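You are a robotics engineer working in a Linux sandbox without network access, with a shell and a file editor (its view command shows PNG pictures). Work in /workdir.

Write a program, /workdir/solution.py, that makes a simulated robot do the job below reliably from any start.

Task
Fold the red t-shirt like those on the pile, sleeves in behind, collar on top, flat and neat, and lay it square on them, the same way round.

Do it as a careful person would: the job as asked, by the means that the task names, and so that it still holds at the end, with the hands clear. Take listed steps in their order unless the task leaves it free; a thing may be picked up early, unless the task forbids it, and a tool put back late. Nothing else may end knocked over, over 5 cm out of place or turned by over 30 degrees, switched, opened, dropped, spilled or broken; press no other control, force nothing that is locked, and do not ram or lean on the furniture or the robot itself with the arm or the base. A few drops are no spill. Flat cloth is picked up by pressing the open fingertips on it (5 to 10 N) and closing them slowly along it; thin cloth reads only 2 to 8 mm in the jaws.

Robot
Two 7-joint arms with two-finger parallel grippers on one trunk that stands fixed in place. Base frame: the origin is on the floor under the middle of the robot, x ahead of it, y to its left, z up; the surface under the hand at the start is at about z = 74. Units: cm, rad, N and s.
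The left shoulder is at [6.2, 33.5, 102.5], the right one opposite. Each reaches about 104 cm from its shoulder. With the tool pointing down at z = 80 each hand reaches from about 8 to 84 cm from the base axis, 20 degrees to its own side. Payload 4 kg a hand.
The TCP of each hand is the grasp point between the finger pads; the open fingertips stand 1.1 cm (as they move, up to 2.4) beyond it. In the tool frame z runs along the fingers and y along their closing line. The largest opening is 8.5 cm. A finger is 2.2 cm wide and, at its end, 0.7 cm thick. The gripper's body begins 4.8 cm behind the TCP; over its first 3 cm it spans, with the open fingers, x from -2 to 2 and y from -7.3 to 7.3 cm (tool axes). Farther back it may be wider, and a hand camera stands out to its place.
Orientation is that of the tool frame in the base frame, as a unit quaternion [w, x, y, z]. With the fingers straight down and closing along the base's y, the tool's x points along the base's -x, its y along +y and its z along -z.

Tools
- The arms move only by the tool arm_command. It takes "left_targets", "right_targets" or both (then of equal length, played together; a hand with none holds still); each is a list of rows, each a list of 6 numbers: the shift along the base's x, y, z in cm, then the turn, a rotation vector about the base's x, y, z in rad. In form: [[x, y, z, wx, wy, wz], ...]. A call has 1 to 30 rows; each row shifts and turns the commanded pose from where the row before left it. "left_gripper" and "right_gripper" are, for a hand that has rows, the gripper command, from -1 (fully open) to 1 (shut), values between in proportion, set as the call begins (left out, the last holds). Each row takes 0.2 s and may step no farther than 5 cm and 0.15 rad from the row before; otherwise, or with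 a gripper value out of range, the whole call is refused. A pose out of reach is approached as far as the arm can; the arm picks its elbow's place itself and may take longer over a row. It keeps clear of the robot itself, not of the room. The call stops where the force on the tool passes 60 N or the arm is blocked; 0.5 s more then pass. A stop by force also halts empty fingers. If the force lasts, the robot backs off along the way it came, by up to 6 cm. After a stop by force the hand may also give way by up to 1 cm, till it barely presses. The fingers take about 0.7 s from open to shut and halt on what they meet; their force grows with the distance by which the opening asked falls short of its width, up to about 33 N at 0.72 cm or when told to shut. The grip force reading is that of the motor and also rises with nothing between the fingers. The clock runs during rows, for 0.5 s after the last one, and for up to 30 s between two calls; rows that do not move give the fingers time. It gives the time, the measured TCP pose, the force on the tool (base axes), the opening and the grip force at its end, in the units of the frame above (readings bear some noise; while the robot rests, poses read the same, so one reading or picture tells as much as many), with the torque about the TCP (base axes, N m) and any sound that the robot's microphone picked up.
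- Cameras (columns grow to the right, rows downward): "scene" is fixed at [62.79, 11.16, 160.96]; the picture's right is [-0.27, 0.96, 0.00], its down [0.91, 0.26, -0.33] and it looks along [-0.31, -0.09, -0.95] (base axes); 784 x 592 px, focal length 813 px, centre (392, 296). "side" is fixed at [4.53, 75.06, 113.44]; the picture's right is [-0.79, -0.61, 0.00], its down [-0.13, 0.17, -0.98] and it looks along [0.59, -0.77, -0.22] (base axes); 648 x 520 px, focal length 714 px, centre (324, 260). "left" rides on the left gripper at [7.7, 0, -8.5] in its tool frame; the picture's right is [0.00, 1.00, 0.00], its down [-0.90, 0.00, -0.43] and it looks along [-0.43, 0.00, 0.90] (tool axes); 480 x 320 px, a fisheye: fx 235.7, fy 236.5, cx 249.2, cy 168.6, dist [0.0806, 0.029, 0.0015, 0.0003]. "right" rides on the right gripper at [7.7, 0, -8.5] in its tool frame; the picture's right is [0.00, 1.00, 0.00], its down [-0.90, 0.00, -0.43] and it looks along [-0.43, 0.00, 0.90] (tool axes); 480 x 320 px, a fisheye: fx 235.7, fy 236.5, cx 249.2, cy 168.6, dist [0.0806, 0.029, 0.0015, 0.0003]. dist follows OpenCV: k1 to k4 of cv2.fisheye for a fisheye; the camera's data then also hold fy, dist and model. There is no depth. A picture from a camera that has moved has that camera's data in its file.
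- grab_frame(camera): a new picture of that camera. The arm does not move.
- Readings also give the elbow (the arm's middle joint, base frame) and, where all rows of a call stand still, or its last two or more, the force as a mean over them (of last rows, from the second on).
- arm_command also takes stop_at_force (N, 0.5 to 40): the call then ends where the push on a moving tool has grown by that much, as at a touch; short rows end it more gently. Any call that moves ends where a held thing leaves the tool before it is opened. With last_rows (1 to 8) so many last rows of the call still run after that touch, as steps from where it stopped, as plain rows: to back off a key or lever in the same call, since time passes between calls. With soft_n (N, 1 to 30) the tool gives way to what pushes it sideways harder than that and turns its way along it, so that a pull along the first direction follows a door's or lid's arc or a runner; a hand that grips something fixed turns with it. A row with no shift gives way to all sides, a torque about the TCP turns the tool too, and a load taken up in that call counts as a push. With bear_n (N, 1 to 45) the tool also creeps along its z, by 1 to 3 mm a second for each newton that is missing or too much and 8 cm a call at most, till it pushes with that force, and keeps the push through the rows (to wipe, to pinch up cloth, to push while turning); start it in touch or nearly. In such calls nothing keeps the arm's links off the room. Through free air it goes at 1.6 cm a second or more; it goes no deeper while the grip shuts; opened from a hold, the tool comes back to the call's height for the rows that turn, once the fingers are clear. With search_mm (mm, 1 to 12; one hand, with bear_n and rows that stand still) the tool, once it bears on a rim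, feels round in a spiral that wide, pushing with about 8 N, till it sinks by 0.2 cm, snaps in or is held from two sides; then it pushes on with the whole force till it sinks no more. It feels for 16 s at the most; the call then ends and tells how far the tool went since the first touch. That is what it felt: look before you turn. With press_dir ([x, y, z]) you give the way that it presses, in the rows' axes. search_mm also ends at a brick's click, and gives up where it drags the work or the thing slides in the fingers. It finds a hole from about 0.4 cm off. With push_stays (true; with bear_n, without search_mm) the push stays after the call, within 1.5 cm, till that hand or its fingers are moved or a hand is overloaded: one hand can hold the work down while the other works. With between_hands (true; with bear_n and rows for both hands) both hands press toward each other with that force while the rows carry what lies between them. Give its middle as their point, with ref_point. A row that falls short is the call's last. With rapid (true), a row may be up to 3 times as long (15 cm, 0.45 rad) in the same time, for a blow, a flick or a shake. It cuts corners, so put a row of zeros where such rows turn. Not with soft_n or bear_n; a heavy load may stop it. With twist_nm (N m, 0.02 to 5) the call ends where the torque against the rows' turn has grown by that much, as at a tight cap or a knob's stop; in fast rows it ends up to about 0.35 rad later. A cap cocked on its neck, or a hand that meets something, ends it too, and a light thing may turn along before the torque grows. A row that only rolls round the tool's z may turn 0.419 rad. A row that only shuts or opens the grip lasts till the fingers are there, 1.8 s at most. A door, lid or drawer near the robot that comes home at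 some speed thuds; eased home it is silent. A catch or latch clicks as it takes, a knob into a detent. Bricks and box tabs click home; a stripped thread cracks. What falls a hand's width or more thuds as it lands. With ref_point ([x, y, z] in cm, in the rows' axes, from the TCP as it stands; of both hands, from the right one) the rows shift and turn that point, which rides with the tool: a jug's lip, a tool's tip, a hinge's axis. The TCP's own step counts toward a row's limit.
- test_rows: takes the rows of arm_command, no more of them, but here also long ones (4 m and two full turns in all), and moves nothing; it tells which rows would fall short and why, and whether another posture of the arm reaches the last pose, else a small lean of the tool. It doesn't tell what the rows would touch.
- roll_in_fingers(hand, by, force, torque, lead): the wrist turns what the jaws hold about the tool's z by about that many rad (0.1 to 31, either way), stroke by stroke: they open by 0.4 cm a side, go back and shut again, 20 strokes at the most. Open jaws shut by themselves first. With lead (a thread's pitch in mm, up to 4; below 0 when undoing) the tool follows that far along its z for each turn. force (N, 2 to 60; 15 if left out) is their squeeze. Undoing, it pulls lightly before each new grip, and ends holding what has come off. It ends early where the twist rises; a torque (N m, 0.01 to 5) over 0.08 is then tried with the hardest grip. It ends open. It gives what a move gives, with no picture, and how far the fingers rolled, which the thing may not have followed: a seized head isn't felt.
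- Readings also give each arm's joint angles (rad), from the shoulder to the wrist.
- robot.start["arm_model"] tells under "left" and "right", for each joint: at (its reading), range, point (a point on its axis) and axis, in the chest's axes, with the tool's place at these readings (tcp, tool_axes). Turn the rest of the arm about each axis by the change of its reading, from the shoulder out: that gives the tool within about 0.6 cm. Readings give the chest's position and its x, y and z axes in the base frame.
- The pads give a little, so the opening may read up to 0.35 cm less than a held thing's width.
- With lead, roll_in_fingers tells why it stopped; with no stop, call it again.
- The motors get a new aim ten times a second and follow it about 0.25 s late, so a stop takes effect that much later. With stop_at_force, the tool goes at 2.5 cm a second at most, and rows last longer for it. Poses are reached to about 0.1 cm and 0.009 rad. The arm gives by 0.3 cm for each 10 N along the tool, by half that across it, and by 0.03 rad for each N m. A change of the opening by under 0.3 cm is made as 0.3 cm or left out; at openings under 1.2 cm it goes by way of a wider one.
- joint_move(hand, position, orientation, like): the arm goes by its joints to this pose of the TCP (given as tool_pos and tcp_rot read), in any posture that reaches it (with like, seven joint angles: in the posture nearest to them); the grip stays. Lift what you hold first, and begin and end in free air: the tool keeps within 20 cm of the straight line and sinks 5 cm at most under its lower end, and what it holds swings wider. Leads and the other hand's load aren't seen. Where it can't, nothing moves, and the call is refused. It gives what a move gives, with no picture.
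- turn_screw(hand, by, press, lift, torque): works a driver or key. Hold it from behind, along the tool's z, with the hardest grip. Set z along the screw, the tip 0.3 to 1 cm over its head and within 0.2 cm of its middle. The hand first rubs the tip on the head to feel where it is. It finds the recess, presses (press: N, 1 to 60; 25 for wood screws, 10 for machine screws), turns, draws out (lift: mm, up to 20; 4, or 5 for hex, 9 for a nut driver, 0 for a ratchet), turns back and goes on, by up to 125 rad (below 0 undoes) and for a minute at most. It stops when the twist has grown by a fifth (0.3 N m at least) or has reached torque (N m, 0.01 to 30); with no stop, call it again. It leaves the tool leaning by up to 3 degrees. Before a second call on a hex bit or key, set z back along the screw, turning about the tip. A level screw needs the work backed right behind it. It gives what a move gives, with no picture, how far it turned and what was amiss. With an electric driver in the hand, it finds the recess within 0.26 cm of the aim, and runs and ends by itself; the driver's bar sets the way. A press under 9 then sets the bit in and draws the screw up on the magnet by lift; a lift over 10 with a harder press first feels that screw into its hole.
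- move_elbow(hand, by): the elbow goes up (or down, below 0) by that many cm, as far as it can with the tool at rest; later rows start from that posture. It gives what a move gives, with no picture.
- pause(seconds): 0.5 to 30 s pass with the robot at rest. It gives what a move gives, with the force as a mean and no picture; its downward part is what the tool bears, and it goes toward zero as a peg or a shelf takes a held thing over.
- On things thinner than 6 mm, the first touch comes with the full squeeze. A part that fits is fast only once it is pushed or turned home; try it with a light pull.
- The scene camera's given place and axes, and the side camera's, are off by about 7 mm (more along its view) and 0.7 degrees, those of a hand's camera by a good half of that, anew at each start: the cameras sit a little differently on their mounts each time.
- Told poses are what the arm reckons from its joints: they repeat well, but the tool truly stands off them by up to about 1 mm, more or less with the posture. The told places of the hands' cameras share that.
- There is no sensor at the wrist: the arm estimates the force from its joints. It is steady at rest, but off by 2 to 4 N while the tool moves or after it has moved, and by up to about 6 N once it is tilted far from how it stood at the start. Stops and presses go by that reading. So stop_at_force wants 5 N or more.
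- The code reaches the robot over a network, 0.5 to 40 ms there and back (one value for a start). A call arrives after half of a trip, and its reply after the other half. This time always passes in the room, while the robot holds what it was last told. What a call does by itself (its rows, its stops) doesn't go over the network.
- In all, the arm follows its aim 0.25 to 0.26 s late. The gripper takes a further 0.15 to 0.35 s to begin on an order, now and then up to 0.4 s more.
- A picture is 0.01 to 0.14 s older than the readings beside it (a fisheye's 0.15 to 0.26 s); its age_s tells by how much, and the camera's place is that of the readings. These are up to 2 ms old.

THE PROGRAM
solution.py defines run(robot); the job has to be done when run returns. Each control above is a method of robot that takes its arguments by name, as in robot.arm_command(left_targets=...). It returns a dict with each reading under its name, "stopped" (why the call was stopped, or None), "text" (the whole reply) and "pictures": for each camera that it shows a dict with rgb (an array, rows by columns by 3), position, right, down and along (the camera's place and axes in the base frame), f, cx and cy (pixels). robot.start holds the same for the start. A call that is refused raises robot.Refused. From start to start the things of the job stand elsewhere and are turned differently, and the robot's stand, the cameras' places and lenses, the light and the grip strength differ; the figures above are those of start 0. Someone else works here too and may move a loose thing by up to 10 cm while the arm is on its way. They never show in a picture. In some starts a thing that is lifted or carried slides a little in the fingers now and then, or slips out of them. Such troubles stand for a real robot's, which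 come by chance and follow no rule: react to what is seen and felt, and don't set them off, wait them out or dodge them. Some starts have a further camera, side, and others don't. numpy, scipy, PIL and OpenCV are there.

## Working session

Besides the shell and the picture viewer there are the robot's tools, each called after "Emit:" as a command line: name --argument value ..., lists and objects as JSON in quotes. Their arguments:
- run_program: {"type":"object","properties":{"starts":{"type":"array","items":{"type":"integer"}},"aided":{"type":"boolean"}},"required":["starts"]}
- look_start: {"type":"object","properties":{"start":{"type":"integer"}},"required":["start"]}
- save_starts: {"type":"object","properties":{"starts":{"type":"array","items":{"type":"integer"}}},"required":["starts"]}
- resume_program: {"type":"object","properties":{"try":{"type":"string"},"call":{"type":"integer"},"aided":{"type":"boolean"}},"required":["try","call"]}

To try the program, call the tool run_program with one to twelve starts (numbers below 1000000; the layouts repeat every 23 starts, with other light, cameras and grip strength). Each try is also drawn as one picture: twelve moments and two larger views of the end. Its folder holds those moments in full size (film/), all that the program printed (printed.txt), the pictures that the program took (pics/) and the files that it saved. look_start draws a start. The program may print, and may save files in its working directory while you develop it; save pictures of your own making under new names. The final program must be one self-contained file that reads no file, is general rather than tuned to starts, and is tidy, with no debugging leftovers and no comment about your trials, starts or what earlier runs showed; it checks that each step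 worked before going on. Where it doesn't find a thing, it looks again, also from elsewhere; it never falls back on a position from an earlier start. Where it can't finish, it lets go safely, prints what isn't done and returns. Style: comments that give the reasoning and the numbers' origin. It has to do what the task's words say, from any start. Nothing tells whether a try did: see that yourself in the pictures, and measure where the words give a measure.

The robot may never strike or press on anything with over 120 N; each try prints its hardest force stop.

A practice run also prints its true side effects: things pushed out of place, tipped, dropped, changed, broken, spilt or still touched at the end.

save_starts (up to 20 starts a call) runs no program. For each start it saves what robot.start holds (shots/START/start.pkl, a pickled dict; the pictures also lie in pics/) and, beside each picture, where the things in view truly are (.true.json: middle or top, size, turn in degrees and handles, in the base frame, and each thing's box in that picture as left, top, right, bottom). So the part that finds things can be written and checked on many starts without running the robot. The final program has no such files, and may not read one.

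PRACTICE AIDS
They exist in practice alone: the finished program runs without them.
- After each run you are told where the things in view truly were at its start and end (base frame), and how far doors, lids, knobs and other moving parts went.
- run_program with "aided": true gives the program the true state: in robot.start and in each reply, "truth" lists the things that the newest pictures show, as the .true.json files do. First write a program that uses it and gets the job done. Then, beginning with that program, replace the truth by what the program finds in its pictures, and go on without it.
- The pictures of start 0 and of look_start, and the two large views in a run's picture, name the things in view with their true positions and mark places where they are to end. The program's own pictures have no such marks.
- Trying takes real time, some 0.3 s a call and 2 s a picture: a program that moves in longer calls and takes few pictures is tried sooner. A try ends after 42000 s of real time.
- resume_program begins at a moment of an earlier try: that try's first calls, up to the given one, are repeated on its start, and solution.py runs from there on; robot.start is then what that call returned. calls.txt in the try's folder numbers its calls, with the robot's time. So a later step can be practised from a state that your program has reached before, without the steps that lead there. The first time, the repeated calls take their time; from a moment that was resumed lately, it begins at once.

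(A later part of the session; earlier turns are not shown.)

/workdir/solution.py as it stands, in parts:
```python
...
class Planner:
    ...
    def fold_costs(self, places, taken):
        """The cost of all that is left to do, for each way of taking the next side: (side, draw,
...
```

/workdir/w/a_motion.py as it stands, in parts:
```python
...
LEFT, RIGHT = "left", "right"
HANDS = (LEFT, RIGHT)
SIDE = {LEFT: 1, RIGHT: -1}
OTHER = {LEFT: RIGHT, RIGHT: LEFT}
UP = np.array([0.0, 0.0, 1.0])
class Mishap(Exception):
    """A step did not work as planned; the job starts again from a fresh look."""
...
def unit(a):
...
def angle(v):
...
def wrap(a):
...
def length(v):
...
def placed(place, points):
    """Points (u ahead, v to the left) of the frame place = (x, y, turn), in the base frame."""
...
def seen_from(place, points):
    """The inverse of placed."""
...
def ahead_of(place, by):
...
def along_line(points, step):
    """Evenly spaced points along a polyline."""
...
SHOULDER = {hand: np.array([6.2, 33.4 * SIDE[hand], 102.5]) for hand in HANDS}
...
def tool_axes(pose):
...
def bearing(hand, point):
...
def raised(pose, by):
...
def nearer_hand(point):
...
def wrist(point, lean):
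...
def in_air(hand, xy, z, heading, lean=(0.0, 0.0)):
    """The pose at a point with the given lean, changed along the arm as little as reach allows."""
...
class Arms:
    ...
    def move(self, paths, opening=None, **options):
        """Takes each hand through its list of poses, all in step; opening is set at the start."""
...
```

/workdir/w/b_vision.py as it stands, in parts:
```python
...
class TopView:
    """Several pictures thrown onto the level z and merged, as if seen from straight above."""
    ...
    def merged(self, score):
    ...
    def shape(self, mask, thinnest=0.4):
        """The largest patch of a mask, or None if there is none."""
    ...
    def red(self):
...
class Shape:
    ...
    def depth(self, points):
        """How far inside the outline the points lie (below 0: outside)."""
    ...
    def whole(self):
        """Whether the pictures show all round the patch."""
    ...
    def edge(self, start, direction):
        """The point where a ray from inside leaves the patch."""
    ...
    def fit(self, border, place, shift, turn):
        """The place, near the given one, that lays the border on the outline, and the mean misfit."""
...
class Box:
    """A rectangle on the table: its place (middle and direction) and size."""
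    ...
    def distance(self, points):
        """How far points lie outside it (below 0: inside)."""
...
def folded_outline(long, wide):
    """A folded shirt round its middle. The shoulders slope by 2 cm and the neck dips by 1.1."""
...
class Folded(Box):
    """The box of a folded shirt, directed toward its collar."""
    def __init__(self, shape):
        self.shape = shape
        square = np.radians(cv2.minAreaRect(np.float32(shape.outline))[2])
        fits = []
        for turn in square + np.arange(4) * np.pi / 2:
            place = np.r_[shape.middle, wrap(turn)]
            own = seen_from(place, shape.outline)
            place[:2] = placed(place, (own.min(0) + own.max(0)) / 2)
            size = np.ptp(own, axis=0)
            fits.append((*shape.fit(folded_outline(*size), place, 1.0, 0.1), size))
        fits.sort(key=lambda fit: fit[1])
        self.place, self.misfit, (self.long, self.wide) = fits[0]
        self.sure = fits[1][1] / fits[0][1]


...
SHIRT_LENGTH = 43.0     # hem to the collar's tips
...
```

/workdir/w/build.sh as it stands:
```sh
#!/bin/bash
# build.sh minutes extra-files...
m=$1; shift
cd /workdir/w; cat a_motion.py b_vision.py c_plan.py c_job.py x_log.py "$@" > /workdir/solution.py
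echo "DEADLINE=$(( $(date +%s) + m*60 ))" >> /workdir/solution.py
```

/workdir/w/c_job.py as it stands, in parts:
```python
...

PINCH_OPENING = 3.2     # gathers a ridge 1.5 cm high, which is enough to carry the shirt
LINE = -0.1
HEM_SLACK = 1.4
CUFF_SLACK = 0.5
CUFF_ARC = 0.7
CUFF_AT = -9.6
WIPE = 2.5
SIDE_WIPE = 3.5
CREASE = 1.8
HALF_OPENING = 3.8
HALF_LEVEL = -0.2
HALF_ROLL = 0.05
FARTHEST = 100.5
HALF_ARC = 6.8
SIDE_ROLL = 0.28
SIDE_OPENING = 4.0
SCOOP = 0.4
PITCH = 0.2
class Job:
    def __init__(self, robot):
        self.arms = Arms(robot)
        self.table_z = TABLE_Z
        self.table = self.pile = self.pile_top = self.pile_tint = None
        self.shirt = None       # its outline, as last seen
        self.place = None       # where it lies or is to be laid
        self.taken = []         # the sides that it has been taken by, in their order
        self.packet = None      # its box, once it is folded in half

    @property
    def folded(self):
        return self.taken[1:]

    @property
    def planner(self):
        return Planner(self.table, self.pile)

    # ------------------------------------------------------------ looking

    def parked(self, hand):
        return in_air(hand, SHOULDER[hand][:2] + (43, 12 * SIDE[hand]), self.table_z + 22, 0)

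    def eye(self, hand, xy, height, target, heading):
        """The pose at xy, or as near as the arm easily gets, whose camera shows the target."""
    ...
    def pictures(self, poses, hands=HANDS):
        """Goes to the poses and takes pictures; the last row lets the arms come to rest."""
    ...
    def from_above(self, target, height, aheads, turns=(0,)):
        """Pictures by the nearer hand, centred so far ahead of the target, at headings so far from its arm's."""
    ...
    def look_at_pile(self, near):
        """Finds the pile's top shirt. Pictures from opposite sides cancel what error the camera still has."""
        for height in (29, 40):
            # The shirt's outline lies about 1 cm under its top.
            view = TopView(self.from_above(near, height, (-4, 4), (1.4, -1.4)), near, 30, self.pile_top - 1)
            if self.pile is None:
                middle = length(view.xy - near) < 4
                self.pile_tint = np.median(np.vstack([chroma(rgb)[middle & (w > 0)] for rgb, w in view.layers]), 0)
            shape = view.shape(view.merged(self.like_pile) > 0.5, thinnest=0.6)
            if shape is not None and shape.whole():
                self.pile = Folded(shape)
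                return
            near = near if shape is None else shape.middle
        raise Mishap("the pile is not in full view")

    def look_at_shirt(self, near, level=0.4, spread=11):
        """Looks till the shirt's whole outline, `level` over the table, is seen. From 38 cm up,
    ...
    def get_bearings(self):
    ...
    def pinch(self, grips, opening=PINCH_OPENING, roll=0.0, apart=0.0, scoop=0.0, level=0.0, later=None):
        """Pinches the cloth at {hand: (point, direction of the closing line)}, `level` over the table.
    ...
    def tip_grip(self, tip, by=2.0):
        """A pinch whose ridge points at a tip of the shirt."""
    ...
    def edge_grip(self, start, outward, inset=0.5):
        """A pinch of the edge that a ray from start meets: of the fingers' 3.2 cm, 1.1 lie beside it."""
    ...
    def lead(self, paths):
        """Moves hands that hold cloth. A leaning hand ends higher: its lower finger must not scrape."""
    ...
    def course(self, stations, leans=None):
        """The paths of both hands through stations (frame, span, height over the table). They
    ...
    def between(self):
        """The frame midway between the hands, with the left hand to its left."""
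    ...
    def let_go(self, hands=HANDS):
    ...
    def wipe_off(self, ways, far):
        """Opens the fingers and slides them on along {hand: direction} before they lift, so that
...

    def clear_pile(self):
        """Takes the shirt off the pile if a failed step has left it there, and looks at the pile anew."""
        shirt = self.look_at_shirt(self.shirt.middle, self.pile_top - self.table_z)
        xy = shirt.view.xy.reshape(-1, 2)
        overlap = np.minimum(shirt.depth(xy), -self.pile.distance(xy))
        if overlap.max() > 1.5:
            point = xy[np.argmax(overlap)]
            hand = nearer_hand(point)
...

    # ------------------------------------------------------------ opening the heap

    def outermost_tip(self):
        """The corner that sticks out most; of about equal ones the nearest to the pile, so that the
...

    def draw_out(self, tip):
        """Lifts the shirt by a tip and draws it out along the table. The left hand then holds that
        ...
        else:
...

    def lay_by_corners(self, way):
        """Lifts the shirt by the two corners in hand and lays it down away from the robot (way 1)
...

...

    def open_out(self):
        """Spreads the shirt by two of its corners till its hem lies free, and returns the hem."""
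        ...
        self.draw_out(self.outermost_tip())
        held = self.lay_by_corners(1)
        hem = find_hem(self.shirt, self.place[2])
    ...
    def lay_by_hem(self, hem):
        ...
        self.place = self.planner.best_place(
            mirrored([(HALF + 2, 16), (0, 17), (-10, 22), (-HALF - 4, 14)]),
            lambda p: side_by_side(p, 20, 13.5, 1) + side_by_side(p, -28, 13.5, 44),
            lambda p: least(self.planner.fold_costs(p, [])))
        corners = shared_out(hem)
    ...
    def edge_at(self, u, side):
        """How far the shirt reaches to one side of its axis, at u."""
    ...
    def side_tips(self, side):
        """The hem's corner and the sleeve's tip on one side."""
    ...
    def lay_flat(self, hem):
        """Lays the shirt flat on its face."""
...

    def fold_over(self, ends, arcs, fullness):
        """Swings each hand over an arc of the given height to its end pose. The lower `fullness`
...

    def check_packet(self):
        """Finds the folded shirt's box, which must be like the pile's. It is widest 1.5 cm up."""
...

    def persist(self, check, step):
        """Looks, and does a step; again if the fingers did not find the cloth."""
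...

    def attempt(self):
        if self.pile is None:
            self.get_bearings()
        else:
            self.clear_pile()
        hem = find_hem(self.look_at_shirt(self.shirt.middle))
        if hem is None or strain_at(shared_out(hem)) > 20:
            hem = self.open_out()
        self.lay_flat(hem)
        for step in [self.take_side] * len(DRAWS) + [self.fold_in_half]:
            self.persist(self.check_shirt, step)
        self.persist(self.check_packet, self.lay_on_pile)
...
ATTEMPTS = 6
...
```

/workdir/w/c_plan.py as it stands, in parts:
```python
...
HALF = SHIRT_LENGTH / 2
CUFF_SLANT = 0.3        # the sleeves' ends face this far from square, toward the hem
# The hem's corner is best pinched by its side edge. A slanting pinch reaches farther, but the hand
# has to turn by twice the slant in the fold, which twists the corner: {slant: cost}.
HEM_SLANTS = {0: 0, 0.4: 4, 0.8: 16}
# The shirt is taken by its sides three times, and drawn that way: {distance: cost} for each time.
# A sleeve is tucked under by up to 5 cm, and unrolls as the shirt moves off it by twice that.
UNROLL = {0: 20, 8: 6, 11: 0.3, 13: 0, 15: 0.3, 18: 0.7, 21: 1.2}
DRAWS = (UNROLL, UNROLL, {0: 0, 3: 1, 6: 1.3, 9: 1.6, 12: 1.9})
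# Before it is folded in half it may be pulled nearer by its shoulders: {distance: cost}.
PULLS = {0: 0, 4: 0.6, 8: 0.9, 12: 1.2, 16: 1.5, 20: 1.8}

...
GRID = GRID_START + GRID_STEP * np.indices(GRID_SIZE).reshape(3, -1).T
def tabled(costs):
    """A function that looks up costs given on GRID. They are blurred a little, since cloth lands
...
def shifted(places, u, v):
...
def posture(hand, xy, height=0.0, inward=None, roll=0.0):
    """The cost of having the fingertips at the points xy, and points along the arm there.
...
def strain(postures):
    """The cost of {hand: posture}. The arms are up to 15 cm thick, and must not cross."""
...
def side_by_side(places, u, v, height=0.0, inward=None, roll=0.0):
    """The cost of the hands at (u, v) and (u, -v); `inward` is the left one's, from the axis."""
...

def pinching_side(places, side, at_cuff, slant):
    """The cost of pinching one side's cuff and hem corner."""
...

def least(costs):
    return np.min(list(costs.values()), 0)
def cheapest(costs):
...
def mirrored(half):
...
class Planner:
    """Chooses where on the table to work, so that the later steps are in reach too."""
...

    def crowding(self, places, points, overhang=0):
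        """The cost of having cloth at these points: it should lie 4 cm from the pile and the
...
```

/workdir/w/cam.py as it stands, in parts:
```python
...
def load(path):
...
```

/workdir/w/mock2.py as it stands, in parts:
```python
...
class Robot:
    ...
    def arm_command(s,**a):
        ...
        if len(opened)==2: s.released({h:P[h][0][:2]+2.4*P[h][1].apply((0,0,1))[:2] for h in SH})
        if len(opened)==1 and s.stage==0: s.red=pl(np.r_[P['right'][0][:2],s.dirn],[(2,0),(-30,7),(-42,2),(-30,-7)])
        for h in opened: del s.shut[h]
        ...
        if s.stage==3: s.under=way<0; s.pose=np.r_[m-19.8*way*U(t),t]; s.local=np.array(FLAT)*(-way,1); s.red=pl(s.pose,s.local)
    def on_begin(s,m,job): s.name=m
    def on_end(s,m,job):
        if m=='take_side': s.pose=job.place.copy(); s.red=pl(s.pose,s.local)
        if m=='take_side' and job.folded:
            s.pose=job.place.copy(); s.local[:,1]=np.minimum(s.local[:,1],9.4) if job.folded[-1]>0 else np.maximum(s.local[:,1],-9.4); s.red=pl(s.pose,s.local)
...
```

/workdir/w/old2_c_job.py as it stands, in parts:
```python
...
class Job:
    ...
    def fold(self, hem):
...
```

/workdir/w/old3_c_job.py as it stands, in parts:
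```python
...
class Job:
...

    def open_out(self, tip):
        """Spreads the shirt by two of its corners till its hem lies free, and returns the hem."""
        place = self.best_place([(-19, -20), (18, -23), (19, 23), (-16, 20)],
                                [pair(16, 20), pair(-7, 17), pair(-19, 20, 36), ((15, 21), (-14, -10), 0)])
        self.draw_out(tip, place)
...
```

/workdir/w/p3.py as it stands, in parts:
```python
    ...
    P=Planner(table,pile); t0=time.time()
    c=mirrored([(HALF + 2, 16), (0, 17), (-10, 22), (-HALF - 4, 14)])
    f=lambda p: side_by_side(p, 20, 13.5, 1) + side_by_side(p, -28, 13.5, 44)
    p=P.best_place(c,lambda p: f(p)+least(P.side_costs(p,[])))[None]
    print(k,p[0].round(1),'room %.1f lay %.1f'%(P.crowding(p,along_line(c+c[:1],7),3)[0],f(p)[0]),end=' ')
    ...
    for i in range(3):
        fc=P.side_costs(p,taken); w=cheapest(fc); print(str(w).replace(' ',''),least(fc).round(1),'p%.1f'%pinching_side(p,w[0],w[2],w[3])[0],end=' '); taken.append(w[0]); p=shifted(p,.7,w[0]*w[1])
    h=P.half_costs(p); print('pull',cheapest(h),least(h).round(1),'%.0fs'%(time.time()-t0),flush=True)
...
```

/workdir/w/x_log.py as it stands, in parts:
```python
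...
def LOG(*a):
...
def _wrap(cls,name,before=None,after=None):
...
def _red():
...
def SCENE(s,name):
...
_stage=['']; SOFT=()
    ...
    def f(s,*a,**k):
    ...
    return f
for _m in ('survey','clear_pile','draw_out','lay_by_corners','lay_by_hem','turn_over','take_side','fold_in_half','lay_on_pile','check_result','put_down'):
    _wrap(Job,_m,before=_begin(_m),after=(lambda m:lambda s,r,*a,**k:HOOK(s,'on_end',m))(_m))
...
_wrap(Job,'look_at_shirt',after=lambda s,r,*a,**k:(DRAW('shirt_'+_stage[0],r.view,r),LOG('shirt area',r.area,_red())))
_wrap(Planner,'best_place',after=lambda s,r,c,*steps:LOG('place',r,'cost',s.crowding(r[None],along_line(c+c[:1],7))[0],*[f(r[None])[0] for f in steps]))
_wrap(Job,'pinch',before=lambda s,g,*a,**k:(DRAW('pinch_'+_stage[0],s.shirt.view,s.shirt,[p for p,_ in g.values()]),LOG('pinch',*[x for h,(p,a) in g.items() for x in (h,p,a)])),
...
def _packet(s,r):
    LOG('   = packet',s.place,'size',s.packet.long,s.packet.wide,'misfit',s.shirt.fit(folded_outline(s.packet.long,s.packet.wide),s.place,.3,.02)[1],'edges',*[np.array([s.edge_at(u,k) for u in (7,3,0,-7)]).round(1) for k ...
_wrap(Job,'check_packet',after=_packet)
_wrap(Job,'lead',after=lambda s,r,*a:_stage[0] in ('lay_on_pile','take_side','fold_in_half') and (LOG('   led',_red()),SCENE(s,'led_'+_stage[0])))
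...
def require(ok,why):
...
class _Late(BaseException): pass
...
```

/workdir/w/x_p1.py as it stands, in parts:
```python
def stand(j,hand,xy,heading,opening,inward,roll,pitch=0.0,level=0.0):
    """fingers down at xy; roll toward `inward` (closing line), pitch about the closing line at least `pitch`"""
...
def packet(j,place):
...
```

```bash
cd /workdir/w; python3 - <<'E'
s=open('c_plan.py').read()
def rep(a,b,n=1):
    global s
    assert s.count(a)>=1,a
    s=s.replace(a,b) if n==0 else s.replace(a,b,n)
a=s.index("# The hem's corner is best pinched"); b=s.index("# The shirt is taken by its sides")
s=s[:a]+s[b:]
rep("UNROLL = {0: 20, 8: 6, 11: 0.3, 13: 0, 15: 0.3, 18: 0.7, 21: 1.2}","UNROLL = {4: 25, 8: 8, 11: 0.5, 13: 0, 15: 0.3, 18: 0.7, 21: 1.2}")
rep("PULLS = {0: 0, 4: 0.6, 8: 0.9, 12: 1.2, 16: 1.5, 20: 1.8}","PULLS = {0: 0, 4: 0.6, 8: 0.8, 12: 1, 16: 1.2, 20: 1.5, 24: 1.9}")
a=s.index("def pinching_side"); b=s.index("def least")
s=s[:a]+'''def one_side(places, at_cuff, cuff, corner, height=0.0):
    """The cost of the hands at a cuff and a hem corner that lie so far to the left of the axis."""
    inward = places[:, 2] - np.sign(cuff) * np.array([[np.pi / 2 + CUFF_SLANT], [np.pi / 2]])
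    return strain({hand: posture(hand, placed(places, point), height, None if height else way)
                   for hand, point, way in zip((at_cuff, OTHER[at_cuff]), ((CUFF_AT, cuff), (19.3, corner)), inward)})


'''+s[b:]
rep("CUFF_SLANT = 0.3 ","CUFF_AT = -9.6          # the sleeves' ends are pinched this far along the shirt, near their tips\nCUFF_SLANT = 0.3 ")
a=s.index("    def crowding")
s=s[:a]+'''    def crowding(self, places, points, slack=0):
        """The cost of having cloth at these points. It should lie 4 cm from the pile and the table's
        near edge, though `slack` less will do, and 11 cm (a hand) from edges where walls may stand."""

        def to_edges(spots):
            own = seen_from(self.table.place, spots)
            return np.hstack([(self.table.long / 2, self.table.wide / 2) - sign * own for sign in (1, -1)])

        near, cost = np.argmin(to_edges(np.zeros(2))), 0
        for point in points:
            spot = placed(places, point)
            edges = to_edges(spot)
            lack = np.maximum(4 - np.minimum(edges[:, near], self.pile.distance(spot) - 1), 0)
            cost = cost + 0.2 * lack + (np.maximum(lack - slack, 0) / 1.5) ** 2
            cost = cost + (np.maximum(11 - np.delete(edges, near, 1).min(1), 0) / 2.5) ** 2
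        return cost

    def best_place(self, cloth, steps):
        """The cheapest place for the outline `cloth`; `steps` gives the costs of working there."""
        outline = along_line(cloth + cloth[:1], 7)
        cost = 0.3 * np.abs(GRID[:, 2]) + self.crowding(GRID, np.vstack([outline, outline[::3] / 2, [(0, 0)]]), 2)
        return GRID[np.argmin(tabled(cost + steps(GRID))(GRID))]

    def side_costs(self, places, taken):
        """The cost of all that is left to do, for each way of taking the next side: (side, draw,
        hand at the cuff). `taken` lists the sides taken so far."""
        costs, cuff = {}, 23 if taken else 20
        for side, hand in product([-taken[-1]] if taken else [1, -1], HANDS):
            now = one_side(places, hand, side * cuff, side * 14.7)
            now += self.crowding(places, [(CUFF_AT, side * (cuff + 1.6)), (19.3, side * 16.3)], 2)
            for draw, price in DRAWS[len(taken)].items():
                # In a draw the shirt also creeps 0.7 cm toward its hem.
                costs[side, draw, hand] = now + price + self.after_draw((*taken, side), hand)(shifted(places, 0.7, side * draw))
        return costs

    def after_draw(self, taken, hand):
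        """The cost of all that follows the last of these draws. The sleeve in hand may pass over the pile."""
        side = taken[-1]
        cost = one_side(GRID, hand, side * 22, side * 14.7, 2) + self.crowding(GRID, [(CUFF_AT, side * 22)], 13)
        cost += self.crowding(GRID, [(u, side * 15) for u in (HALF, 9, -3)], 3) + self.crowding(GRID, [(-19, side * 9)], 6)
        if len(taken) > 1:
            cost += one_side(GRID, hand, -side * 4, side * 5.5, 2)
        return tabled(cost + least(self.side_costs(GRID, taken) if len(taken) < len(DRAWS) else self.half_costs(GRID)))

    def half_costs(self, places):
        """The cost of folding in half and lifting, for each pull."""
        now = side_by_side(places, -19, 7.5, 0, 0) + self.crowding(places, mirrored([(-21, 7.5)]), 2)
        return {pull: now + price + self.after_pull()(shifted(places, -pull, 0)) for pull, price in PULLS.items()}

    def after_pull(self):
        """The cost of all that follows the pull. The shoulders in hand may pass the table's edge."""
        hands = side_by_side(GRID, -19, 7.5, 2) + side_by_side(GRID, 24, 7.5) + side_by_side(GRID, 19, 8, 0, -np.pi / 2, SIDE_ROLL)
        return tabled(hands + self.crowding(GRID, mirrored([(HALF + 7, 9), (19, 13), (0, 9)]), 1)
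                      + self.crowding(GRID, mirrored([(-14, 9)]), 12))
'''
open('c_plan.py','w').write(s)

s=open('c_job.py').read()
rep("CUFF_AT = -9.6\n","")
rep("LINE = -0.1","LINE = 0.0")
rep("HALF_ROLL = 0.05\n","HALF_ROLL = 0.05\nHALF_SCOOP = 0.0\nHALF_INSET = 0.7\n")
rep("self.table = self.pile = self.pile_top = self.pile_tint = None","self.table = self.pile = self.pile_top = self.pile_tint = self.planner = None")
rep('''    @property
    def planner(self):
        return Planner(self.table, self.pile)

''','')
rep("""                self.pile = Folded(shape)
""","""                self.pile = Folded(shape)
                self.planner = Planner(self.table, self.pile)
""")
# ---- restart and opening
a=s.index("    def clear_pile"); b=s.index("    # ------------------------------------------------------------ opening the heap")
s=s[:a]+s[b:]
a=s.index("    def draw_out"); b=s.index("    def lay_by_corners")
s=s[:a]+'''    def draw_out(self, point, closing, level=0.0):
        """Lifts the shirt by one point and draws it out along the table, to the left. Returns the hand."""
        # The left hand pinches surely as far as 92 cm from its shoulder, if the right one is not in the way.
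        left = length(point - SHOULDER[LEFT][:2]) < 92 and length(point - self.parked(RIGHT)[:2]) > 20
        hand, idle = (LEFT, RIGHT) if left else (RIGHT, LEFT)
        waiting = posture(idle, self.parked(idle)[None, :2], 22)
        # Hanging by a corner the shirt is up to 47 cm long.
        swing = [((-6, -22), 47), ((-6, 14), 10)]
        self.place = self.planner.best_place(
            [(-19, -20), (18, -23), (19, 23), (-16, 20)],
            lambda p: side_by_side(p, 16, 20) + side_by_side(p, -7, 17) + side_by_side(p, -19, 20, 36)
            + strain({LEFT: posture(LEFT, placed(p, (15, 21))), RIGHT: posture(RIGHT, placed(p, (-14, -10)))})
            + sum(strain({hand: posture(hand, placed(p, at), z), idle: waiting}) for at, z in swing + [(NEAR_END, 2)]))
        self.arms.move({idle: [self.parked(idle)]})
        self.pinch({hand: (point, closing)}, level=level)
        stops = [(point, 22 + 3 * level)] + [(placed(self.place, at), z) for at, z in swing]
        headings = np.linspace(self.arms.aim[hand][3], self.place[2], 3)
        path = [in_air(hand, xy, self.table_z + z, heading) for (xy, z), heading in zip(stops, headings)]
        self.lead({hand: [raised(self.arms.aim[hand], 3)] + path})
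        return hand

    def leave_drawn(self, hand):
        """Lays down the end that the shirt was drawn out by, and looks."""
        self.lead({hand: [in_air(hand, placed(self.place, NEAR_END), self.table_z + 1.5, self.place[2])]})
        self.let_go([hand])
        self.look_at_shirt(placed(self.place, (-7, 2)))

    def farthest_from(self, at):
        """The drawn-out shirt's tip that lies farthest from a point (u, v)."""
        return self.shirt.outline[np.argmax(length(self.shirt.outline - placed(self.place, at)))]

    def shake_out(self):
        """Undoes what folds a failed attempt has left, on the table or on the pile. Returns the
        point that hung lowest, which is a corner of the shirt."""
        high = self.pile_top - self.table_z
        shirt = self.look_at_shirt(self.shirt.middle, high)
        xy = shirt.view.xy.reshape(-1, 2)
        overlap = np.minimum(shirt.depth(xy), -self.pile.distance(xy))
        if overlap.max() > 4:
            point = xy[np.argmax(overlap)]
            hand = self.draw_out(point, bearing(nearer_hand(point), point) + np.pi / 2, high + 0.5)
        else:
            self.look_at_shirt(shirt.middle)
            hand = self.draw_out(*self.tip_grip(self.outermost_tip()))
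        self.leave_drawn(hand)
        self.look_at_pile(self.pile.place[:2])
        return self.farthest_from(NEAR_END)

    def take_ends(self, tip):
        """Draws the shirt out by a tip. The left hand then holds that, and the right one the far end."""
        hand, grips = self.draw_out(*self.tip_grip(tip, 2.2)), {}
        if hand == LEFT:
            held, end = placed(self.place, [NEAR_END, FAR_END])
            out = bearing(RIGHT, end)
            shots = self.pictures({LEFT: in_air(LEFT, held, self.table_z + 10, self.place[2]),
                                   RIGHT: self.eye(RIGHT, end - 7 * unit(out), 24, end, out)}, [RIGHT])
            shirt = TopView(shots, end, 26, self.table_z + 0.4).red()
            require(shirt is not None, "the shirt's far end is not in sight")
            self.shirt = shirt
        else:
            self.leave_drawn(RIGHT)
            grips[LEFT] = self.tip_grip(self.farthest_from(FAR_END))
        self.pinch({**grips, RIGHT: self.tip_grip(self.farthest_from(NEAR_END))})

'''+s[b:]
rep("PINCH_OPENING = 3.2 ","NEAR_END, FAR_END = (-6, 21), (-8, -17)     # of the drawn-out shirt, from the place where it is spread\nPINCH_OPENING = 3.2 ")
a=s.index("    def open_out"); b=s.index("        held = self.lay_by_corners(1)")
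s=s[:a]+'''    def open_out(self, tip):
        """Spreads the shirt by two of its corners till its hem lies free, and returns the hem."""
        self.take_ends(tip)
'''+s[b:]
rep('''            mirrored([(HALF + 2, 16), (0, 17), (-10, 22), (-HALF - 4, 14)]),
            lambda p: side_by_side(p, 20, 13.5, 1) + side_by_side(p, -28, 13.5, 44),
            lambda p: least(self.planner.fold_costs(p, [])))''','''            mirrored([(HALF + 2, 15.5), (-15, 15.5), (-HALF - 2, 7)]),
            lambda p: side_by_side(p, 20, 13.5, 1) + side_by_side(p, -28, 13.5, 44) + least(self.planner.side_costs(p, []))
            + self.planner.crowding(p, mirrored([(-10, 21), (-HALF - 7, 8)]), 9))''')
# ---- folding
a=s.index("    def fold_over"); b=s.index("    def check_packet")
s=s[:a]+'''    def drag(self, way, far):
        """Slides the shirt along the table by what the hands hold."""
        paths = {}
        for hand, pose in self.arms.aim.items():
            # A hand that ends at the pile goes over it. Lifting takes up cloth, about a quarter of the height.
            over = self.pile_top - self.table_z + 0.5 if self.pile.distance(pose[:2] + far * unit(way)) < 5 else 0
            paths[hand] = [in_air(hand, pose[:2] + share * (far - over / 4) * unit(way), pose[2] + 1.5 + over, pose[3], pose[4:])
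                           for share in (0, 0.5, 1)]
        self.lead(paths)
        self.place = self.place + np.r_[far * unit(way), 0]

    def fold_over(self, ends, arcs, fullness):
        """Swings each hand to its end pose over an arc that stands so high over the table.
        The lower `fullness` is, the more steeply the arc rises and falls."""
        paths = {hand: [] for hand in ends}
        for hand, end in ends.items():
            start = self.arms.aim[hand]
            for turn in np.linspace(0, np.pi, 7)[1:]:
                pose = start + (end - start) * (1 - np.cos(turn)) / 2
                z = max(pose[2], self.table_z + 1.2 + arcs[hand] * abs(np.sin(turn)) ** fullness)
                paths[hand].append(in_air(hand, pose[:2], z, pose[3], pose[4:]))
        self.lead(paths)

    def take_side(self):
        """Takes a cuff and a hem corner and draws the shirt that way, which unrolls the other sleeve.
        From the second time on, the side in hand is then folded in."""
        side, draw, at_cuff = cheapest(self.planner.side_costs(self.place[None], self.taken))
        place, outward = self.place, self.place[2] + side * np.pi / 2
        grips = {at_cuff: self.edge_grip(placed(place, (CUFF_AT, side * 13)), outward - side * CUFF_SLANT),
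                 OTHER[at_cuff]: self.edge_grip(self.side_tips(side)[0] - 2.2 * (unit(place[2]) + unit(outward)), outward)}
        # In a fold the slanting cuff comes to lie in its mirror image, and its hand has to turn with it.
        turns = {at_cuff: 2 * side * CUFF_SLANT if self.taken else 0, OTHER[at_cuff]: 0}
        self.pinch(grips, roll=0.08, level=-0.05, later={hand: turn / 2 for hand, turn in turns.items()})
        if draw:
            self.drag(outward, draw)
        if self.taken:
            # What the inner finger stood on goes to its mirror image.
            held = {hand: seen_from(place, xy + PINCH_OPENING / 2 * unit(inward)) for hand, (xy, inward) in grips.items()}
            self.fold_side(side, held, turns)
        self.wipe_off({hand: inward + (turns[hand] if self.taken else np.pi) for hand, (_, inward) in grips.items()},
                      SIDE_WIPE if self.taken else WIPE)
        self.taken.append(side)

    def fold_side(self, side, held, turns):
        """Lays the points (u, v) in hand over onto the shirt's back, leaving it as wide as the pile."""
        line, ends, arcs = self.pile.wide / 2 + LINE, {}, {}
        for hand, (u, v) in held.items():
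            # The fold's bend uses up a little cloth. The second sleeve comes to lie on the first one.
            slack, height = (HEM_SLACK, 1.4) if u > 0 else (CUFF_SLACK, 2.0 if self.folded else 1.3)
            target = placed(self.place, (u, side * (2 * line + slack) - v))
            ends[hand] = in_air(hand, target, self.table_z + height, self.arms.aim[hand][3] + turns[hand])
            arcs[hand] = 0.5 + CUFF_ARC * (abs(v) - line)
        self.fold_over(ends, arcs, 0.8)

    def fold_in_half(self):
        """Lays the shoulders on the hem, leaving the shirt as long as the pile."""
        place, crease, ends = self.place, self.pile.long + CREASE - HALF, {}
        pull = cheapest(self.planner.half_costs(place[None]))
        grips = {hand: self.edge_grip(placed(place, (-16, side * (self.edge_at(-16, side) - 1.6))), place[2] + np.pi, HALF_INSET)
                 for hand, side in SIDE.items()}
        # Where the halves will be taken, their side edges have to lie on each other.
        upper, lower = ((self.edge_at(u, 1) - self.edge_at(u, -1)) / 2 for u in (-12, 16))
        # The hands are only 15 cm apart: they lean away from each other, and turn their cameras outward if they can.
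        self.pinch(grips, HALF_OPENING, roll=HALF_ROLL, apart=0.2, scoop=HALF_SCOOP, level=HALF_LEVEL,
                   later={hand: -1.6 * side for hand, side in SIDE.items()})
        if pull:
            self.drag(place[2] + np.pi, pull)
        for hand, (xy, _) in grips.items():
            pose, apart = self.arms.aim[hand], -0.2 * SIDE[hand] * unit(place[2] + np.pi / 2)
            # What the inner finger stood on goes to its mirror image.
            travel = 2 * (crease - seen_from(place, xy)[0]) - (1 + HALF_SCOOP) * HALF_OPENING / 2
            end = in_air(hand, placed(np.r_[pose[:2], place[2]], (travel, np.clip(lower - upper, -1, 1))), self.table_z + 2.4, pose[3], apart)
            # Under a hand that leans forward the cloth has to bend back, which takes up 1.5 cm per rad.
            ends[hand] = in_air(hand, end[:2] - 1.5 * (end[4:] @ unit(place[2])) * unit(place[2]), end[2], end[3], apart)
        self.fold_over(ends, dict.fromkeys(HANDS, HALF_ARC), 0.5)
        self.wipe_off(dict.fromkeys(HANDS, place[2]), WIPE)
        self.place = ahead_of(self.place, crease + self.pile.long / 2 + 1)

'''+s[b:]
a=s.index("    def check_packet"); b=s.index("    def persist")
s=s[:a]+'''    def check_folded(self, place):
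        """Finds the folded shirt's box near a place. It must be square, and of the pile's size."""
        own = seen_from(place, self.shirt.outline)
        guess = np.r_[placed(place, (own.min(0) + own.max(0)) / 2), place[2]]
        place, misfit = self.shirt.fit(folded_outline(*np.ptp(own, axis=0)), guess, 2, 0.15)
        self.packet = Box(place, *np.ptp(seen_from(place, self.shirt.outline), axis=0))
        require(misfit < 0.55, "the folded shirt is not square")
        # The pile's rounded edges make its box read 1 cm small.
        off = np.array([self.packet.long - self.pile.long, self.packet.wide - self.pile.wide]) - 1
        require(np.abs(off).max() < 2.2, "the folded shirt is not of the pile's size")

    def check_packet(self):
        """Looks at the pile, which may have been moved, and at the folded shirt, which is widest 1.5 cm up."""
        self.look_at_pile(self.pile.place[:2])
        self.look_at_shirt(self.place[:2], 1.5, spread=0)
        self.check_folded(self.place)

    def lay_on_pile(self):
        """Takes both halves by their side edges, just behind the hem, and lays them on the pile fold first."""
        place, long, top, target, grips = self.packet.place, self.packet.long, self.pile_top - self.table_z, self.pile.place, {}
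        # The lower half is what the upper one and the fold's bend (1.3 cm) leave of the shirt.
        hang = SHIRT_LENGTH - self.pile.long - CREASE - 1.3 - 2.8
        for hand, side in SIDE.items():
            # A hand that has the pile at the end of its reach takes hold nearer to the fold.
            us = np.arange(hang - long / 2, -1, -0.25)
            arms = placed(target, [(u, side * (self.packet.wide / 2 - 1.5)) for u in us]) - SHOULDER[hand][:2]
            best = np.argmin(np.maximum(length(arms), FARTHEST + 0.5))
            target = target - np.r_[np.clip(length(arms[best]) - FARTHEST, 0, 1.2) * unit(angle(arms[best])), 0]
            grips[hand] = self.edge_grip(placed(place, (us[best], 0)), place[2] + side * np.pi / 2, SIDE_OPENING / 2 - 0.7)
        self.pinch(grips, SIDE_OPENING, roll=SIDE_ROLL, scoop=SCOOP, level=-0.35,
                   later=dict.fromkeys(HANDS, 0.7 * wrap(target[2] - place[2])))
        held, span = self.between(), self.span() + 0.8
        leans = {hand: seen_from(held * (0, 0, 1), self.arms.aim[hand][4:] + PITCH * unit(place[2])) for hand in HANDS}

        def carry(to, *stations):
            """Through stations (how far short of the place `to`, height)."""
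            frames = [np.r_[placed(to, seen_from(place, held[:2]) - (back, 0)), to[2] + held[2] - place[2]] for back, _ in stations]
            self.lead(self.course([(frame, span, z) for frame, (_, z) in zip(frames, stations)], leans))

        carry(place, (0.3, 3), (0.25 * hang, 0.7 * hang), (0.5 * hang, top + hang + 2))
        carry(target, (0.75 * hang, top + hang + 2))
        # The fold touches down first and is dragged into place. The last stretch is straight
        # down, with the collar's end tipped up, or that end would be rolled under.
        carry(target, (0.72 * hang, top + hang - 1), (0.35 * hang, top + 0.6 * hang), (3, top + 7), (0.2, top + 4.5), (0.1, top + 1.4))
        self.wipe_off({hand: target[2] + side * np.pi / 2 for hand, side in SIDE.items()}, WIPE)

    def check_result(self):
        """The shirt must cover the pile, with each of its edges near the pile's."""
        pile = self.pile
        view = TopView(self.from_above(pile.place[:2], 34, (-4, 4), (1.4, -1.4)), pile.place[:2], 30, self.pile_top + 1.5)
        shirt = view.red()
        require(shirt is not None and shirt.whole(), "the shirt is not on the pile")
        self.shirt = shirt
        self.check_folded(pile.place)
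        own = seen_from(pile.place, shirt.outline)
        beyond = np.array([-own.min(0), own.max(0)]) - (pile.long / 2 + 0.5, pile.wide / 2 + 0.5)
        require(np.abs(beyond).max() < 2.2, "the shirt does not lie square on the pile")
        require(view.shape(view.merged(self.like_pile) > 0.5, thinnest=1.5) is None, "the pile is not covered")

'''+s[b:]
a=s.index("    def attempt"); b=s.index("        self.lay_flat(hem)\n        for step")
s=s[:a]+'''    def attempt(self):
        if self.pile is None:
            self.get_bearings()
        if self.place is None:
            self.look_at_shirt(self.shirt.middle)
            tip = self.outermost_tip()
        else:
            tip = self.shake_out()
        hem = self.open_out(tip)
        self.look_at_pile(self.pile.place[:2])
'''+s[b:]
open('c_job.py','w').write(s)

s=open('x_log.py').read()
rep("'clear_pile','draw_out'","'shake_out','draw_out'")
rep("lambda s,r,c,*steps:LOG('place',r,'cost',s.crowding(r[None],along_line(c+c[:1],7))[0],*[f(r[None])[0] for f in steps])","lambda s,r,c,f:LOG('place',r,'cost',s.crowding(r[None],along_line(c+c[:1],7),2)[0],f(r[None])[0])")
rep("""LOG('   = packet',s.place,'size',s.packet.long,s.packet.wide,'misfit',s.shirt.fit(folded_outline(s.packet.long,s.packet.wide),s.place,.3,.02)[1],'edges',*[np.array([s.edge_at(u,k) for u in (7,3,0,-7)]).round(1) for k in (1,-1)],_red()); SCENE(s,'packet')
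_wrap(Job,'check_packet',after=_packet)""","""p=s.packet.place; edge=lambda u,k:length(s.shirt.edge(placed(p,(u,0)),unit(p[2]+k*np.pi/2))-placed(p,(u,0)))
    LOG('   = packet',p,'size',s.packet.long,s.packet.wide,'misfit',s.shirt.fit(folded_outline(s.packet.long,s.packet.wide),p,.3,.02)[1],'edges',*[np.array([edge(u,k) for u in (7,3,0,-7)]).round(1) for k in (1,-1)],_red())
    if _stage[0]!='check_result': SCENE(s,'packet')
_wrap(Job,'check_folded',after=lambda s,r,*a:_packet(s,r))""")
open('x_log.py','w').write(s)
s=open('p3.py').read()
rep("c=mirrored([(HALF + 2, 16), (0, 17), (-10, 22), (-HALF - 4, 14)])","c=mirrored([(HALF + 2, 15.5), (-15, 15.5), (-HALF - 2, 7)])")
rep("f(p)+least(P.side_costs(p,[]))","f(p)+least(P.side_costs(p,[]))+P.crowding(p, mirrored([(-10, 21), (-HALF - 7, 8)]), 9)")
rep("7),3)","7),2)"); rep("pinching_side(p,w[0],w[2],w[3])","one_side(p,w[2],w[0]*22,w[0]*14.7)")
open('p3.py','w').write(s)
E
python3 p3.py "" 1 19 13 22 4 14 2 0 3 9 12 16
```

```text
1 [63.  24.   0.6] room 0.5 lay 3.1 (1,11,'right') [11.2] p0.1 (-1,13,'right') [8.6] p0.0 (1,0,'right') [3.9] p0.1 pull 20 [3.6] 3s
19 [60.  27.   0.7] room 4.2 lay 4.1 (1,11,'right') [17.9] p0.0 (-1,13,'right') [10.9] p0.0 (1,0,'right') [5.5] p0.0 pull 16 [4.8] 3s
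13 [ 66.  -30.   -0.4] room 12.8 lay 9.6 (1,15,'left') [34.1] p0.6 (-1,18,'left') [18.7] p1.6 (1,0,'left') [14.] p0.4 pull 16 [12.3] 4s
22 [69.   6.   0.7] room 0.0 lay 1.2 (1,15,'right') [7.5] p0.0 (-1,13,'right') [3.8] p0.4 (1,0,'right') [2.9] p0.0 pull 16 [2.7] 4s
4 [66.  15.   0.7] room 0.0 lay 2.1 (1,13,'right') [4.9] p0.0 (-1,13,'right') [3.2] p0.0 (1,0,'right') [2.9] p0.0 pull 16 [2.8] 3s
14 [63.  21.   0.7] room 0.4 lay 2.7 (1,11,'right') [4.1] p0.0 (-1,13,'right') [3.1] p0.0 (1,0,'right') [2.3] p0.0 pull 20 [2.2] 4s
2 [63.   3.   0.7] room 0.0 lay 0.0 (1,13,'right') [2.] p0.0 (-1,13,'right') [1.2] p0.0 (1,0,'right') [1.2] p0.0 pull 12 [1.2] 4s
0 [57.  18.   0.7] room 0.0 lay 0.1 (1,11,'right') [2.7] p0.0 (-1,13,'right') [1.6] p0.0 (1,0,'right') [1.4] p0.0 pull 16 [1.3] 4s
3 [60.   9.   0.7] room 0.0 lay 0.0 (1,13,'right') [1.6] p0.0 (-1,13,'right') [1.3] p0.0 (1,0,'right') [1.2] p0.0 pull 12 [1.2] 3s
9 [66.   6.   0.7] room 0.0 lay 0.4 (1,13,'right') [3.8] p0.0 (-1,13,'right') [2.] p0.1 (1,0,'right') [1.8] p0.0 pull 16 [1.7] 4s
12 [57.  -6.   0.5] room 0.0 lay 0.0 (1,13,'right') [0.8] p0.0 (-1,13,'right') [0.5] p0.0 (1,0,'right') [0.4] p0.0 pull 4 [0.6] 4s
16 [54.  -6.   0.6] room 0.0 lay 0.0 (1,13,'right') [0.6] p0.0 (-1,13,'right') [0.5] p0.0 (1,0,'right') [0.4] p0.0 pull 4 [0.7] 4s
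MB 135
```

```bash
cd /workdir/w; python3 - <<'E'
s=open('c_job.py').read()
a="""                self.pile = Folded(shape)
                self.planner = Planner(self.table, self.pile)
"""
assert a in s
s=s.replace(a,"""                # While a sleeve hides a part of the pile, the earlier measure is the better one.
                if self.pile is None or shape.area > 0.9 * self.pile.area:
                    self.pile = Folded(shape)
                    self.planner = Planner(self.table, self.pile)
""")
open('c_job.py','w').write(s)
s=open('b_vision.py').read()
s=s.replace("        self.shape = shape\n","        self.shape, self.area = shape, shape.area\n")
open('b_vision.py','w').write(s)
s=open('mock2.py').read()
s=s.replace("    def on_begin(s,m,job): s.name=m\n","    def on_begin(s,m,job):\n        s.name=m\n        if m=='draw_out': s.stage=0\n")
open('mock2.py','w').write(s)
E
cat > x_b9.py <<'E'
FORCE='check_result'; _att=[0]; ATTEMPTS=2
_wrap(Job,'attempt',before=lambda s:(_att.__setitem__(0,_att[0]+1),LOG('#### attempt',_att[0])))
def _force(name,cond=lambda s:True):
    def f(s,r,*a,**k):
        if FORCE==name and _att[0]==1 and cond(s): raise Mishap('forced')
    return f
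_wrap(Job,'check_result',after=_force('check_result'))
_wrap(Job,'take_side',after=_force('fold1',lambda s:len(s.taken)==2))
_wrap(Job,'check_packet',after=_force('packet'))
def _stop(s,r,*a):
    if FORCE=='check_result' and _att[0]==2: raise _Late()
_wrap(Job,'lay_flat',after=_stop)
_B=dict(SIDE_OPENING=4.6,SCOOP=0.6); _C=dict(SIDE_OPENING=4.2,SCOOP=0.8); _S=dict(HALF_SCOOP=0.8,HALF_OPENING=3.6)
VARIANTS={19:{**_B,**_S},2:_B,14:{**_B,**_S},11:dict(_B,FORCE='fold1'),13:_C,4:dict(_C,CUFF_ARC=0.55),0:{**_C,**_S},10:dict(_C,**_S,FORCE='packet'),22:_S,9:dict(_S,CUFF_ARC=0.55)}
E
./build.sh 200 x_var.py x_b9.py; ls ../shots | tr '\n' ' '; (timeout 560 python3 mock2.py 19 > /tmp/m1.txt 2>&1 &  timeout 560 python3 mock2.py 13 > /tmp/m2.txt 2>&1; wait); cat /tmp/m1.txt /tmp/m2.txt; grep -E "MISHAP|SOFT|Error|File" /tmp/mock/19/log.txt /tmp/mock/13/log.txt
```

```text
0 1 10 11 118 12 13 14 141 15 16 164 17 18 187 19 2 20 21 210 22 233 256 26 3 4 49 5 6 7 72 8 9 95 Not done yet: forced
LATE
19 st 3 aw 118 stretch=70.99@take_side -near=-32.84@fold_in_h j6=2.1@lay_by_he -low=-4.62@lay_by_he outside=37.43@lay_by_co -gap=-12.69@fold_in_h -sing=-33.93@survey j7=2.57@lay_by_co [63.0,42.0,-0.2] cost 0.2 0.53 [60.0,36.0,-0.1] cost 0.03 0.61 [60.0,27.0,0.7] cost 3.06 22.46 (1,11,'right') 14.68 (-1,13,'right') 10.31 (1,0,'right') 5.39 16 4.17 [63.0,42.0,-0.2] cost 0.21 0.53 [48.0,-45.0,0.1] cost 0.0 0.0 [33.0,-48.0,0.0] cost 0.0 0.0 [39.0,12.0,0.8] cost 0.18 2.21
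Not done yet: forced
LATE
13 st 3 aw 113 stretch=72.72@lay_by_he -near=-33.06@fold_in_h j6=2.08@lay_by_he -low=-2.38@lay_by_he -gap=-11.38@take_side -sing=-38.16@lay_by_he outside=42.47@put_down j7=2.55@lay_by_co [69.0,-33.0,0.7] cost 0.06 1.07 [66.0,-33.0,1.0] cost 0.33 0.72 [66.0,-30.0,-0.4] cost 9.37 47.35 (1,15,'left') 31.77 (-1,18,'left') 17.99 (1,0,'left') 13.98 16 12.64 [69.0,-33.0,0.7] cost 0.08 1.07 [69.0,-33.0,0.7] cost 0.07 1.07 [66.0,-33.0,1.0] cost 0.33 0.72 [66.0,-30.0,-0.4] cost 9.37 47.35
/tmp/mock/19/log.txt:MISHAP touch
/tmp/mock/19/log.txt:MISHAP touch
/tmp/mock/19/log.txt:MISHAP forced
/tmp/mock/13/log.txt:MISHAP touch
/tmp/mock/13/log.txt:MISHAP touch
/tmp/mock/13/log.txt:MISHAP forced
```

```bash
cd /workdir/w; sed -i "s/s.red=pl(np.r_\[P\['right'\]\[0\]\[:2\],s.dirn\]/s.red=pl(np.r_[P[opened[0]][0][:2],s.dirn]/" mock2.py; python3 - <<'E'
import pickle,numpy as np
for f in ('a_motion',): exec(open(f'/workdir/w/{f}.py').read())
d=pickle.load(open('/workdir/shots/0/start.pkl','rb')); m=d['arm_model']['left']
for j in (m['joints'] if 'joints' in m else m): print(j)
def j6(hand,p):
    z=tool_axes(p)[:,2]; dd=wrist(p[:3],p[4:])-SHOULDER[hand]; L=length(dd); a=np.arccos((L*L+31.45**2-42.1**2)/(2*L*31.45)); u=dd/L; v=UP-u*u[2]; v/=length(v)
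    fore=u*np.cos(a)-v*np.sin(a); el=dd-31.45*fore
    return np.arccos(fore@z), np.arctan2(el[:2]@u[:2]/length(u[:2]),el[2])
for z in (118,114,110):
  for r in (24,27,30,33,36,40,46,52):
    p=in_air(LEFT,SHOULDER[LEFT][:2]+(r,0),z,0); print(z,r,p[4].round(2),np.round(j6(LEFT,p),2),end=' | ')
  print()
E
cd ..; grep -h -o "J\[[^]]*\]" runs/01[579]*/log.txt | python3 -c "
import sys,numpy as np
J=np.array([eval(l[1:]) for l in sys.stdin]); print(J.min(0),J.max(0)); print(J[J[:,5]>=2.0][:20]); print(J[J[:,1]<=0.05][:10])"
```

```text
at
range
point
axis
slides
tcp
tool_axes
118 24 -0.46 [2.16 0.18] | 118 27 -0.36 [2.1  0.19] | 118 30 -0.26 [2.03 0.19] | 118 33 -0.17 [1.97 0.19] | 118 36 -0.08 [1.89 0.19] | 118 40 0.0 [1.82 0.23] | 118 46 0.0 [1.89 0.39] | 118 52 0.1 [1.84 0.48] | 
114 24 -0.47 [2.04 0.18] | 114 27 -0.37 [1.98 0.18] | 114 30 -0.28 [1.92 0.19] | 114 33 -0.18 [1.84 0.18] | 114 36 -0.09 [1.77 0.18] | 114 40 0.0 [1.69 0.21] | 114 46 0.0 [1.75 0.37] | 114 52 0.0 [1.86 0.54] | 
110 24 -0.46 [1.9  0.18] | 110 27 -0.37 [1.85 0.18] | 110 30 -0.27 [1.78 0.18] | 110 33 -0.18 [1.72 0.18] | 110 36 -0.09 [1.64 0.18] | 110 40 0.0 [1.56 0.2 ] | 110 46 0.0 [1.61 0.35] | 110 52 0.0 [1.71 0.52] | 
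[-1.4 -0.9 -1.9  0.5 -1.4 -1.6 -2.8] [3.1 1.6 2.5 2.4 2.8 2.  2.5]
[[ 0.3  1.4 -1.9  1.5  1.2  2.  -1.1]
 [ 0.1  0.6  1.4  0.7 -0.6  2.  -1.1]]
[[ 0.5 -0.3 -0.1  1.9  0.3  1.1 -0.7]
 [ 1.  -0.3  0.2  1.9  0.4  1.2 -0.8]
 [ 0.1 -0.5 -0.6  2.4  0.8  0.6 -1.3]
 [ 0.6 -0.4 -0.4  2.4  1.   0.8 -1.6]
 [ 1.1 -0.1  1.   1.8  0.1  1.4 -0. ]
 [ 0.1 -0.   0.1  1.8 -0.   1.4  0. ]
 [ 0.2  0.  -0.1  1.8 -0.1  0.8 -0.2]
 [ 1.3 -0.   1.   1.9 -0.   0.8 -0.2]
 [-0.  -0.  -0.   1.8 -0.   1.4  0. ]
 [-0.  -0.  -0.   1.8 -0.   1.4  0. ]]
```

```bash
cd /workdir/w; python3 - <<'E'
import pickle,numpy as np
d=pickle.load(open('/workdir/shots/0/start.pkl','rb')); m=d['arm_model']['left']
for k in m: print(k,np.round(m[k],3).tolist())
E
grep -h -E "^place" ../runs/017*/log.txt | awk 'NR%3==0' | cut -c1-60 | tr '\n' ' '
```

```text
at [0.289, 0.572, 0.755, 1.371, -0.389, 1.348, -2.669]
range [[-3.054, 3.054], [-2.199, 2.199], [-3.054, 3.054], [0.035, 2.531], [-3.054, 3.054], [-2.042, 2.042], [-3.054, 3.054]]
point [[6.0, 33.0, -12.84], [6.15, 33.52, 0.0], [17.25, 30.88, 17.69], [28.39, 27.08, 35.14], [46.74, 35.74, 30.32], [55.96, 40.41, 27.99], [55.98, 40.42, 11.25]]
axis [[0.0, 0.0, -1.0], [0.285, 0.958, 0.0], [0.519, -0.154, 0.841], [-0.344, 0.862, 0.371], [0.87, 0.442, -0.22], [-0.453, 0.892, 0.001], [0.001, 0.002, -1.0]]
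place [58.0, 22.0, -0.8] cost 0.13 0.0 4.33 place [68.0, 36.0, -0.9] cost 0.2 3.28 9.8 place [64.0, 2.0, 0.8] cost 0.0 0.04 2.49 place [58.0, 10.0, 0.6] cost 0.22 0.0 1.15 place [70.0, 20.0, -0.8] cost 0.0 0.0 7.23 place [54.0, 8.0, 0.5] cost 0.0 0.05 0.04 place [58.0, 8.0, 0.6] cost 0.48 0.0 0.8 place [58.0, 2.0, 0.8] cost 0.08 0.0 1.24 place [76.0, -32.0, 0.9] cost 1.41 3.76 24.72 place [54.0, 8.0, 0.5] cost 0.0 0.05 0.04 place [66.0, 42.0, -0.9] cost 0.71 6.76 11.98 place [72.0, 14.0, -0.9] cost 0.19 0.36 8.54 Traceback (most recent call last):
  File "<stdin>", line 3, in <module>
    return _wrapfunc(a, 'round', decimals=decimals, out=out)
    return _wrapit(obj, method, *args, **kwds)
    result = getattr(arr, method)(*args, **kwds)
numpy._core._exceptions._UFuncOutputCastingError: Cannot cast ufunc 'multiply' output from dtype('float64') to dtype('bool') with casting rule 'same_kind'
```

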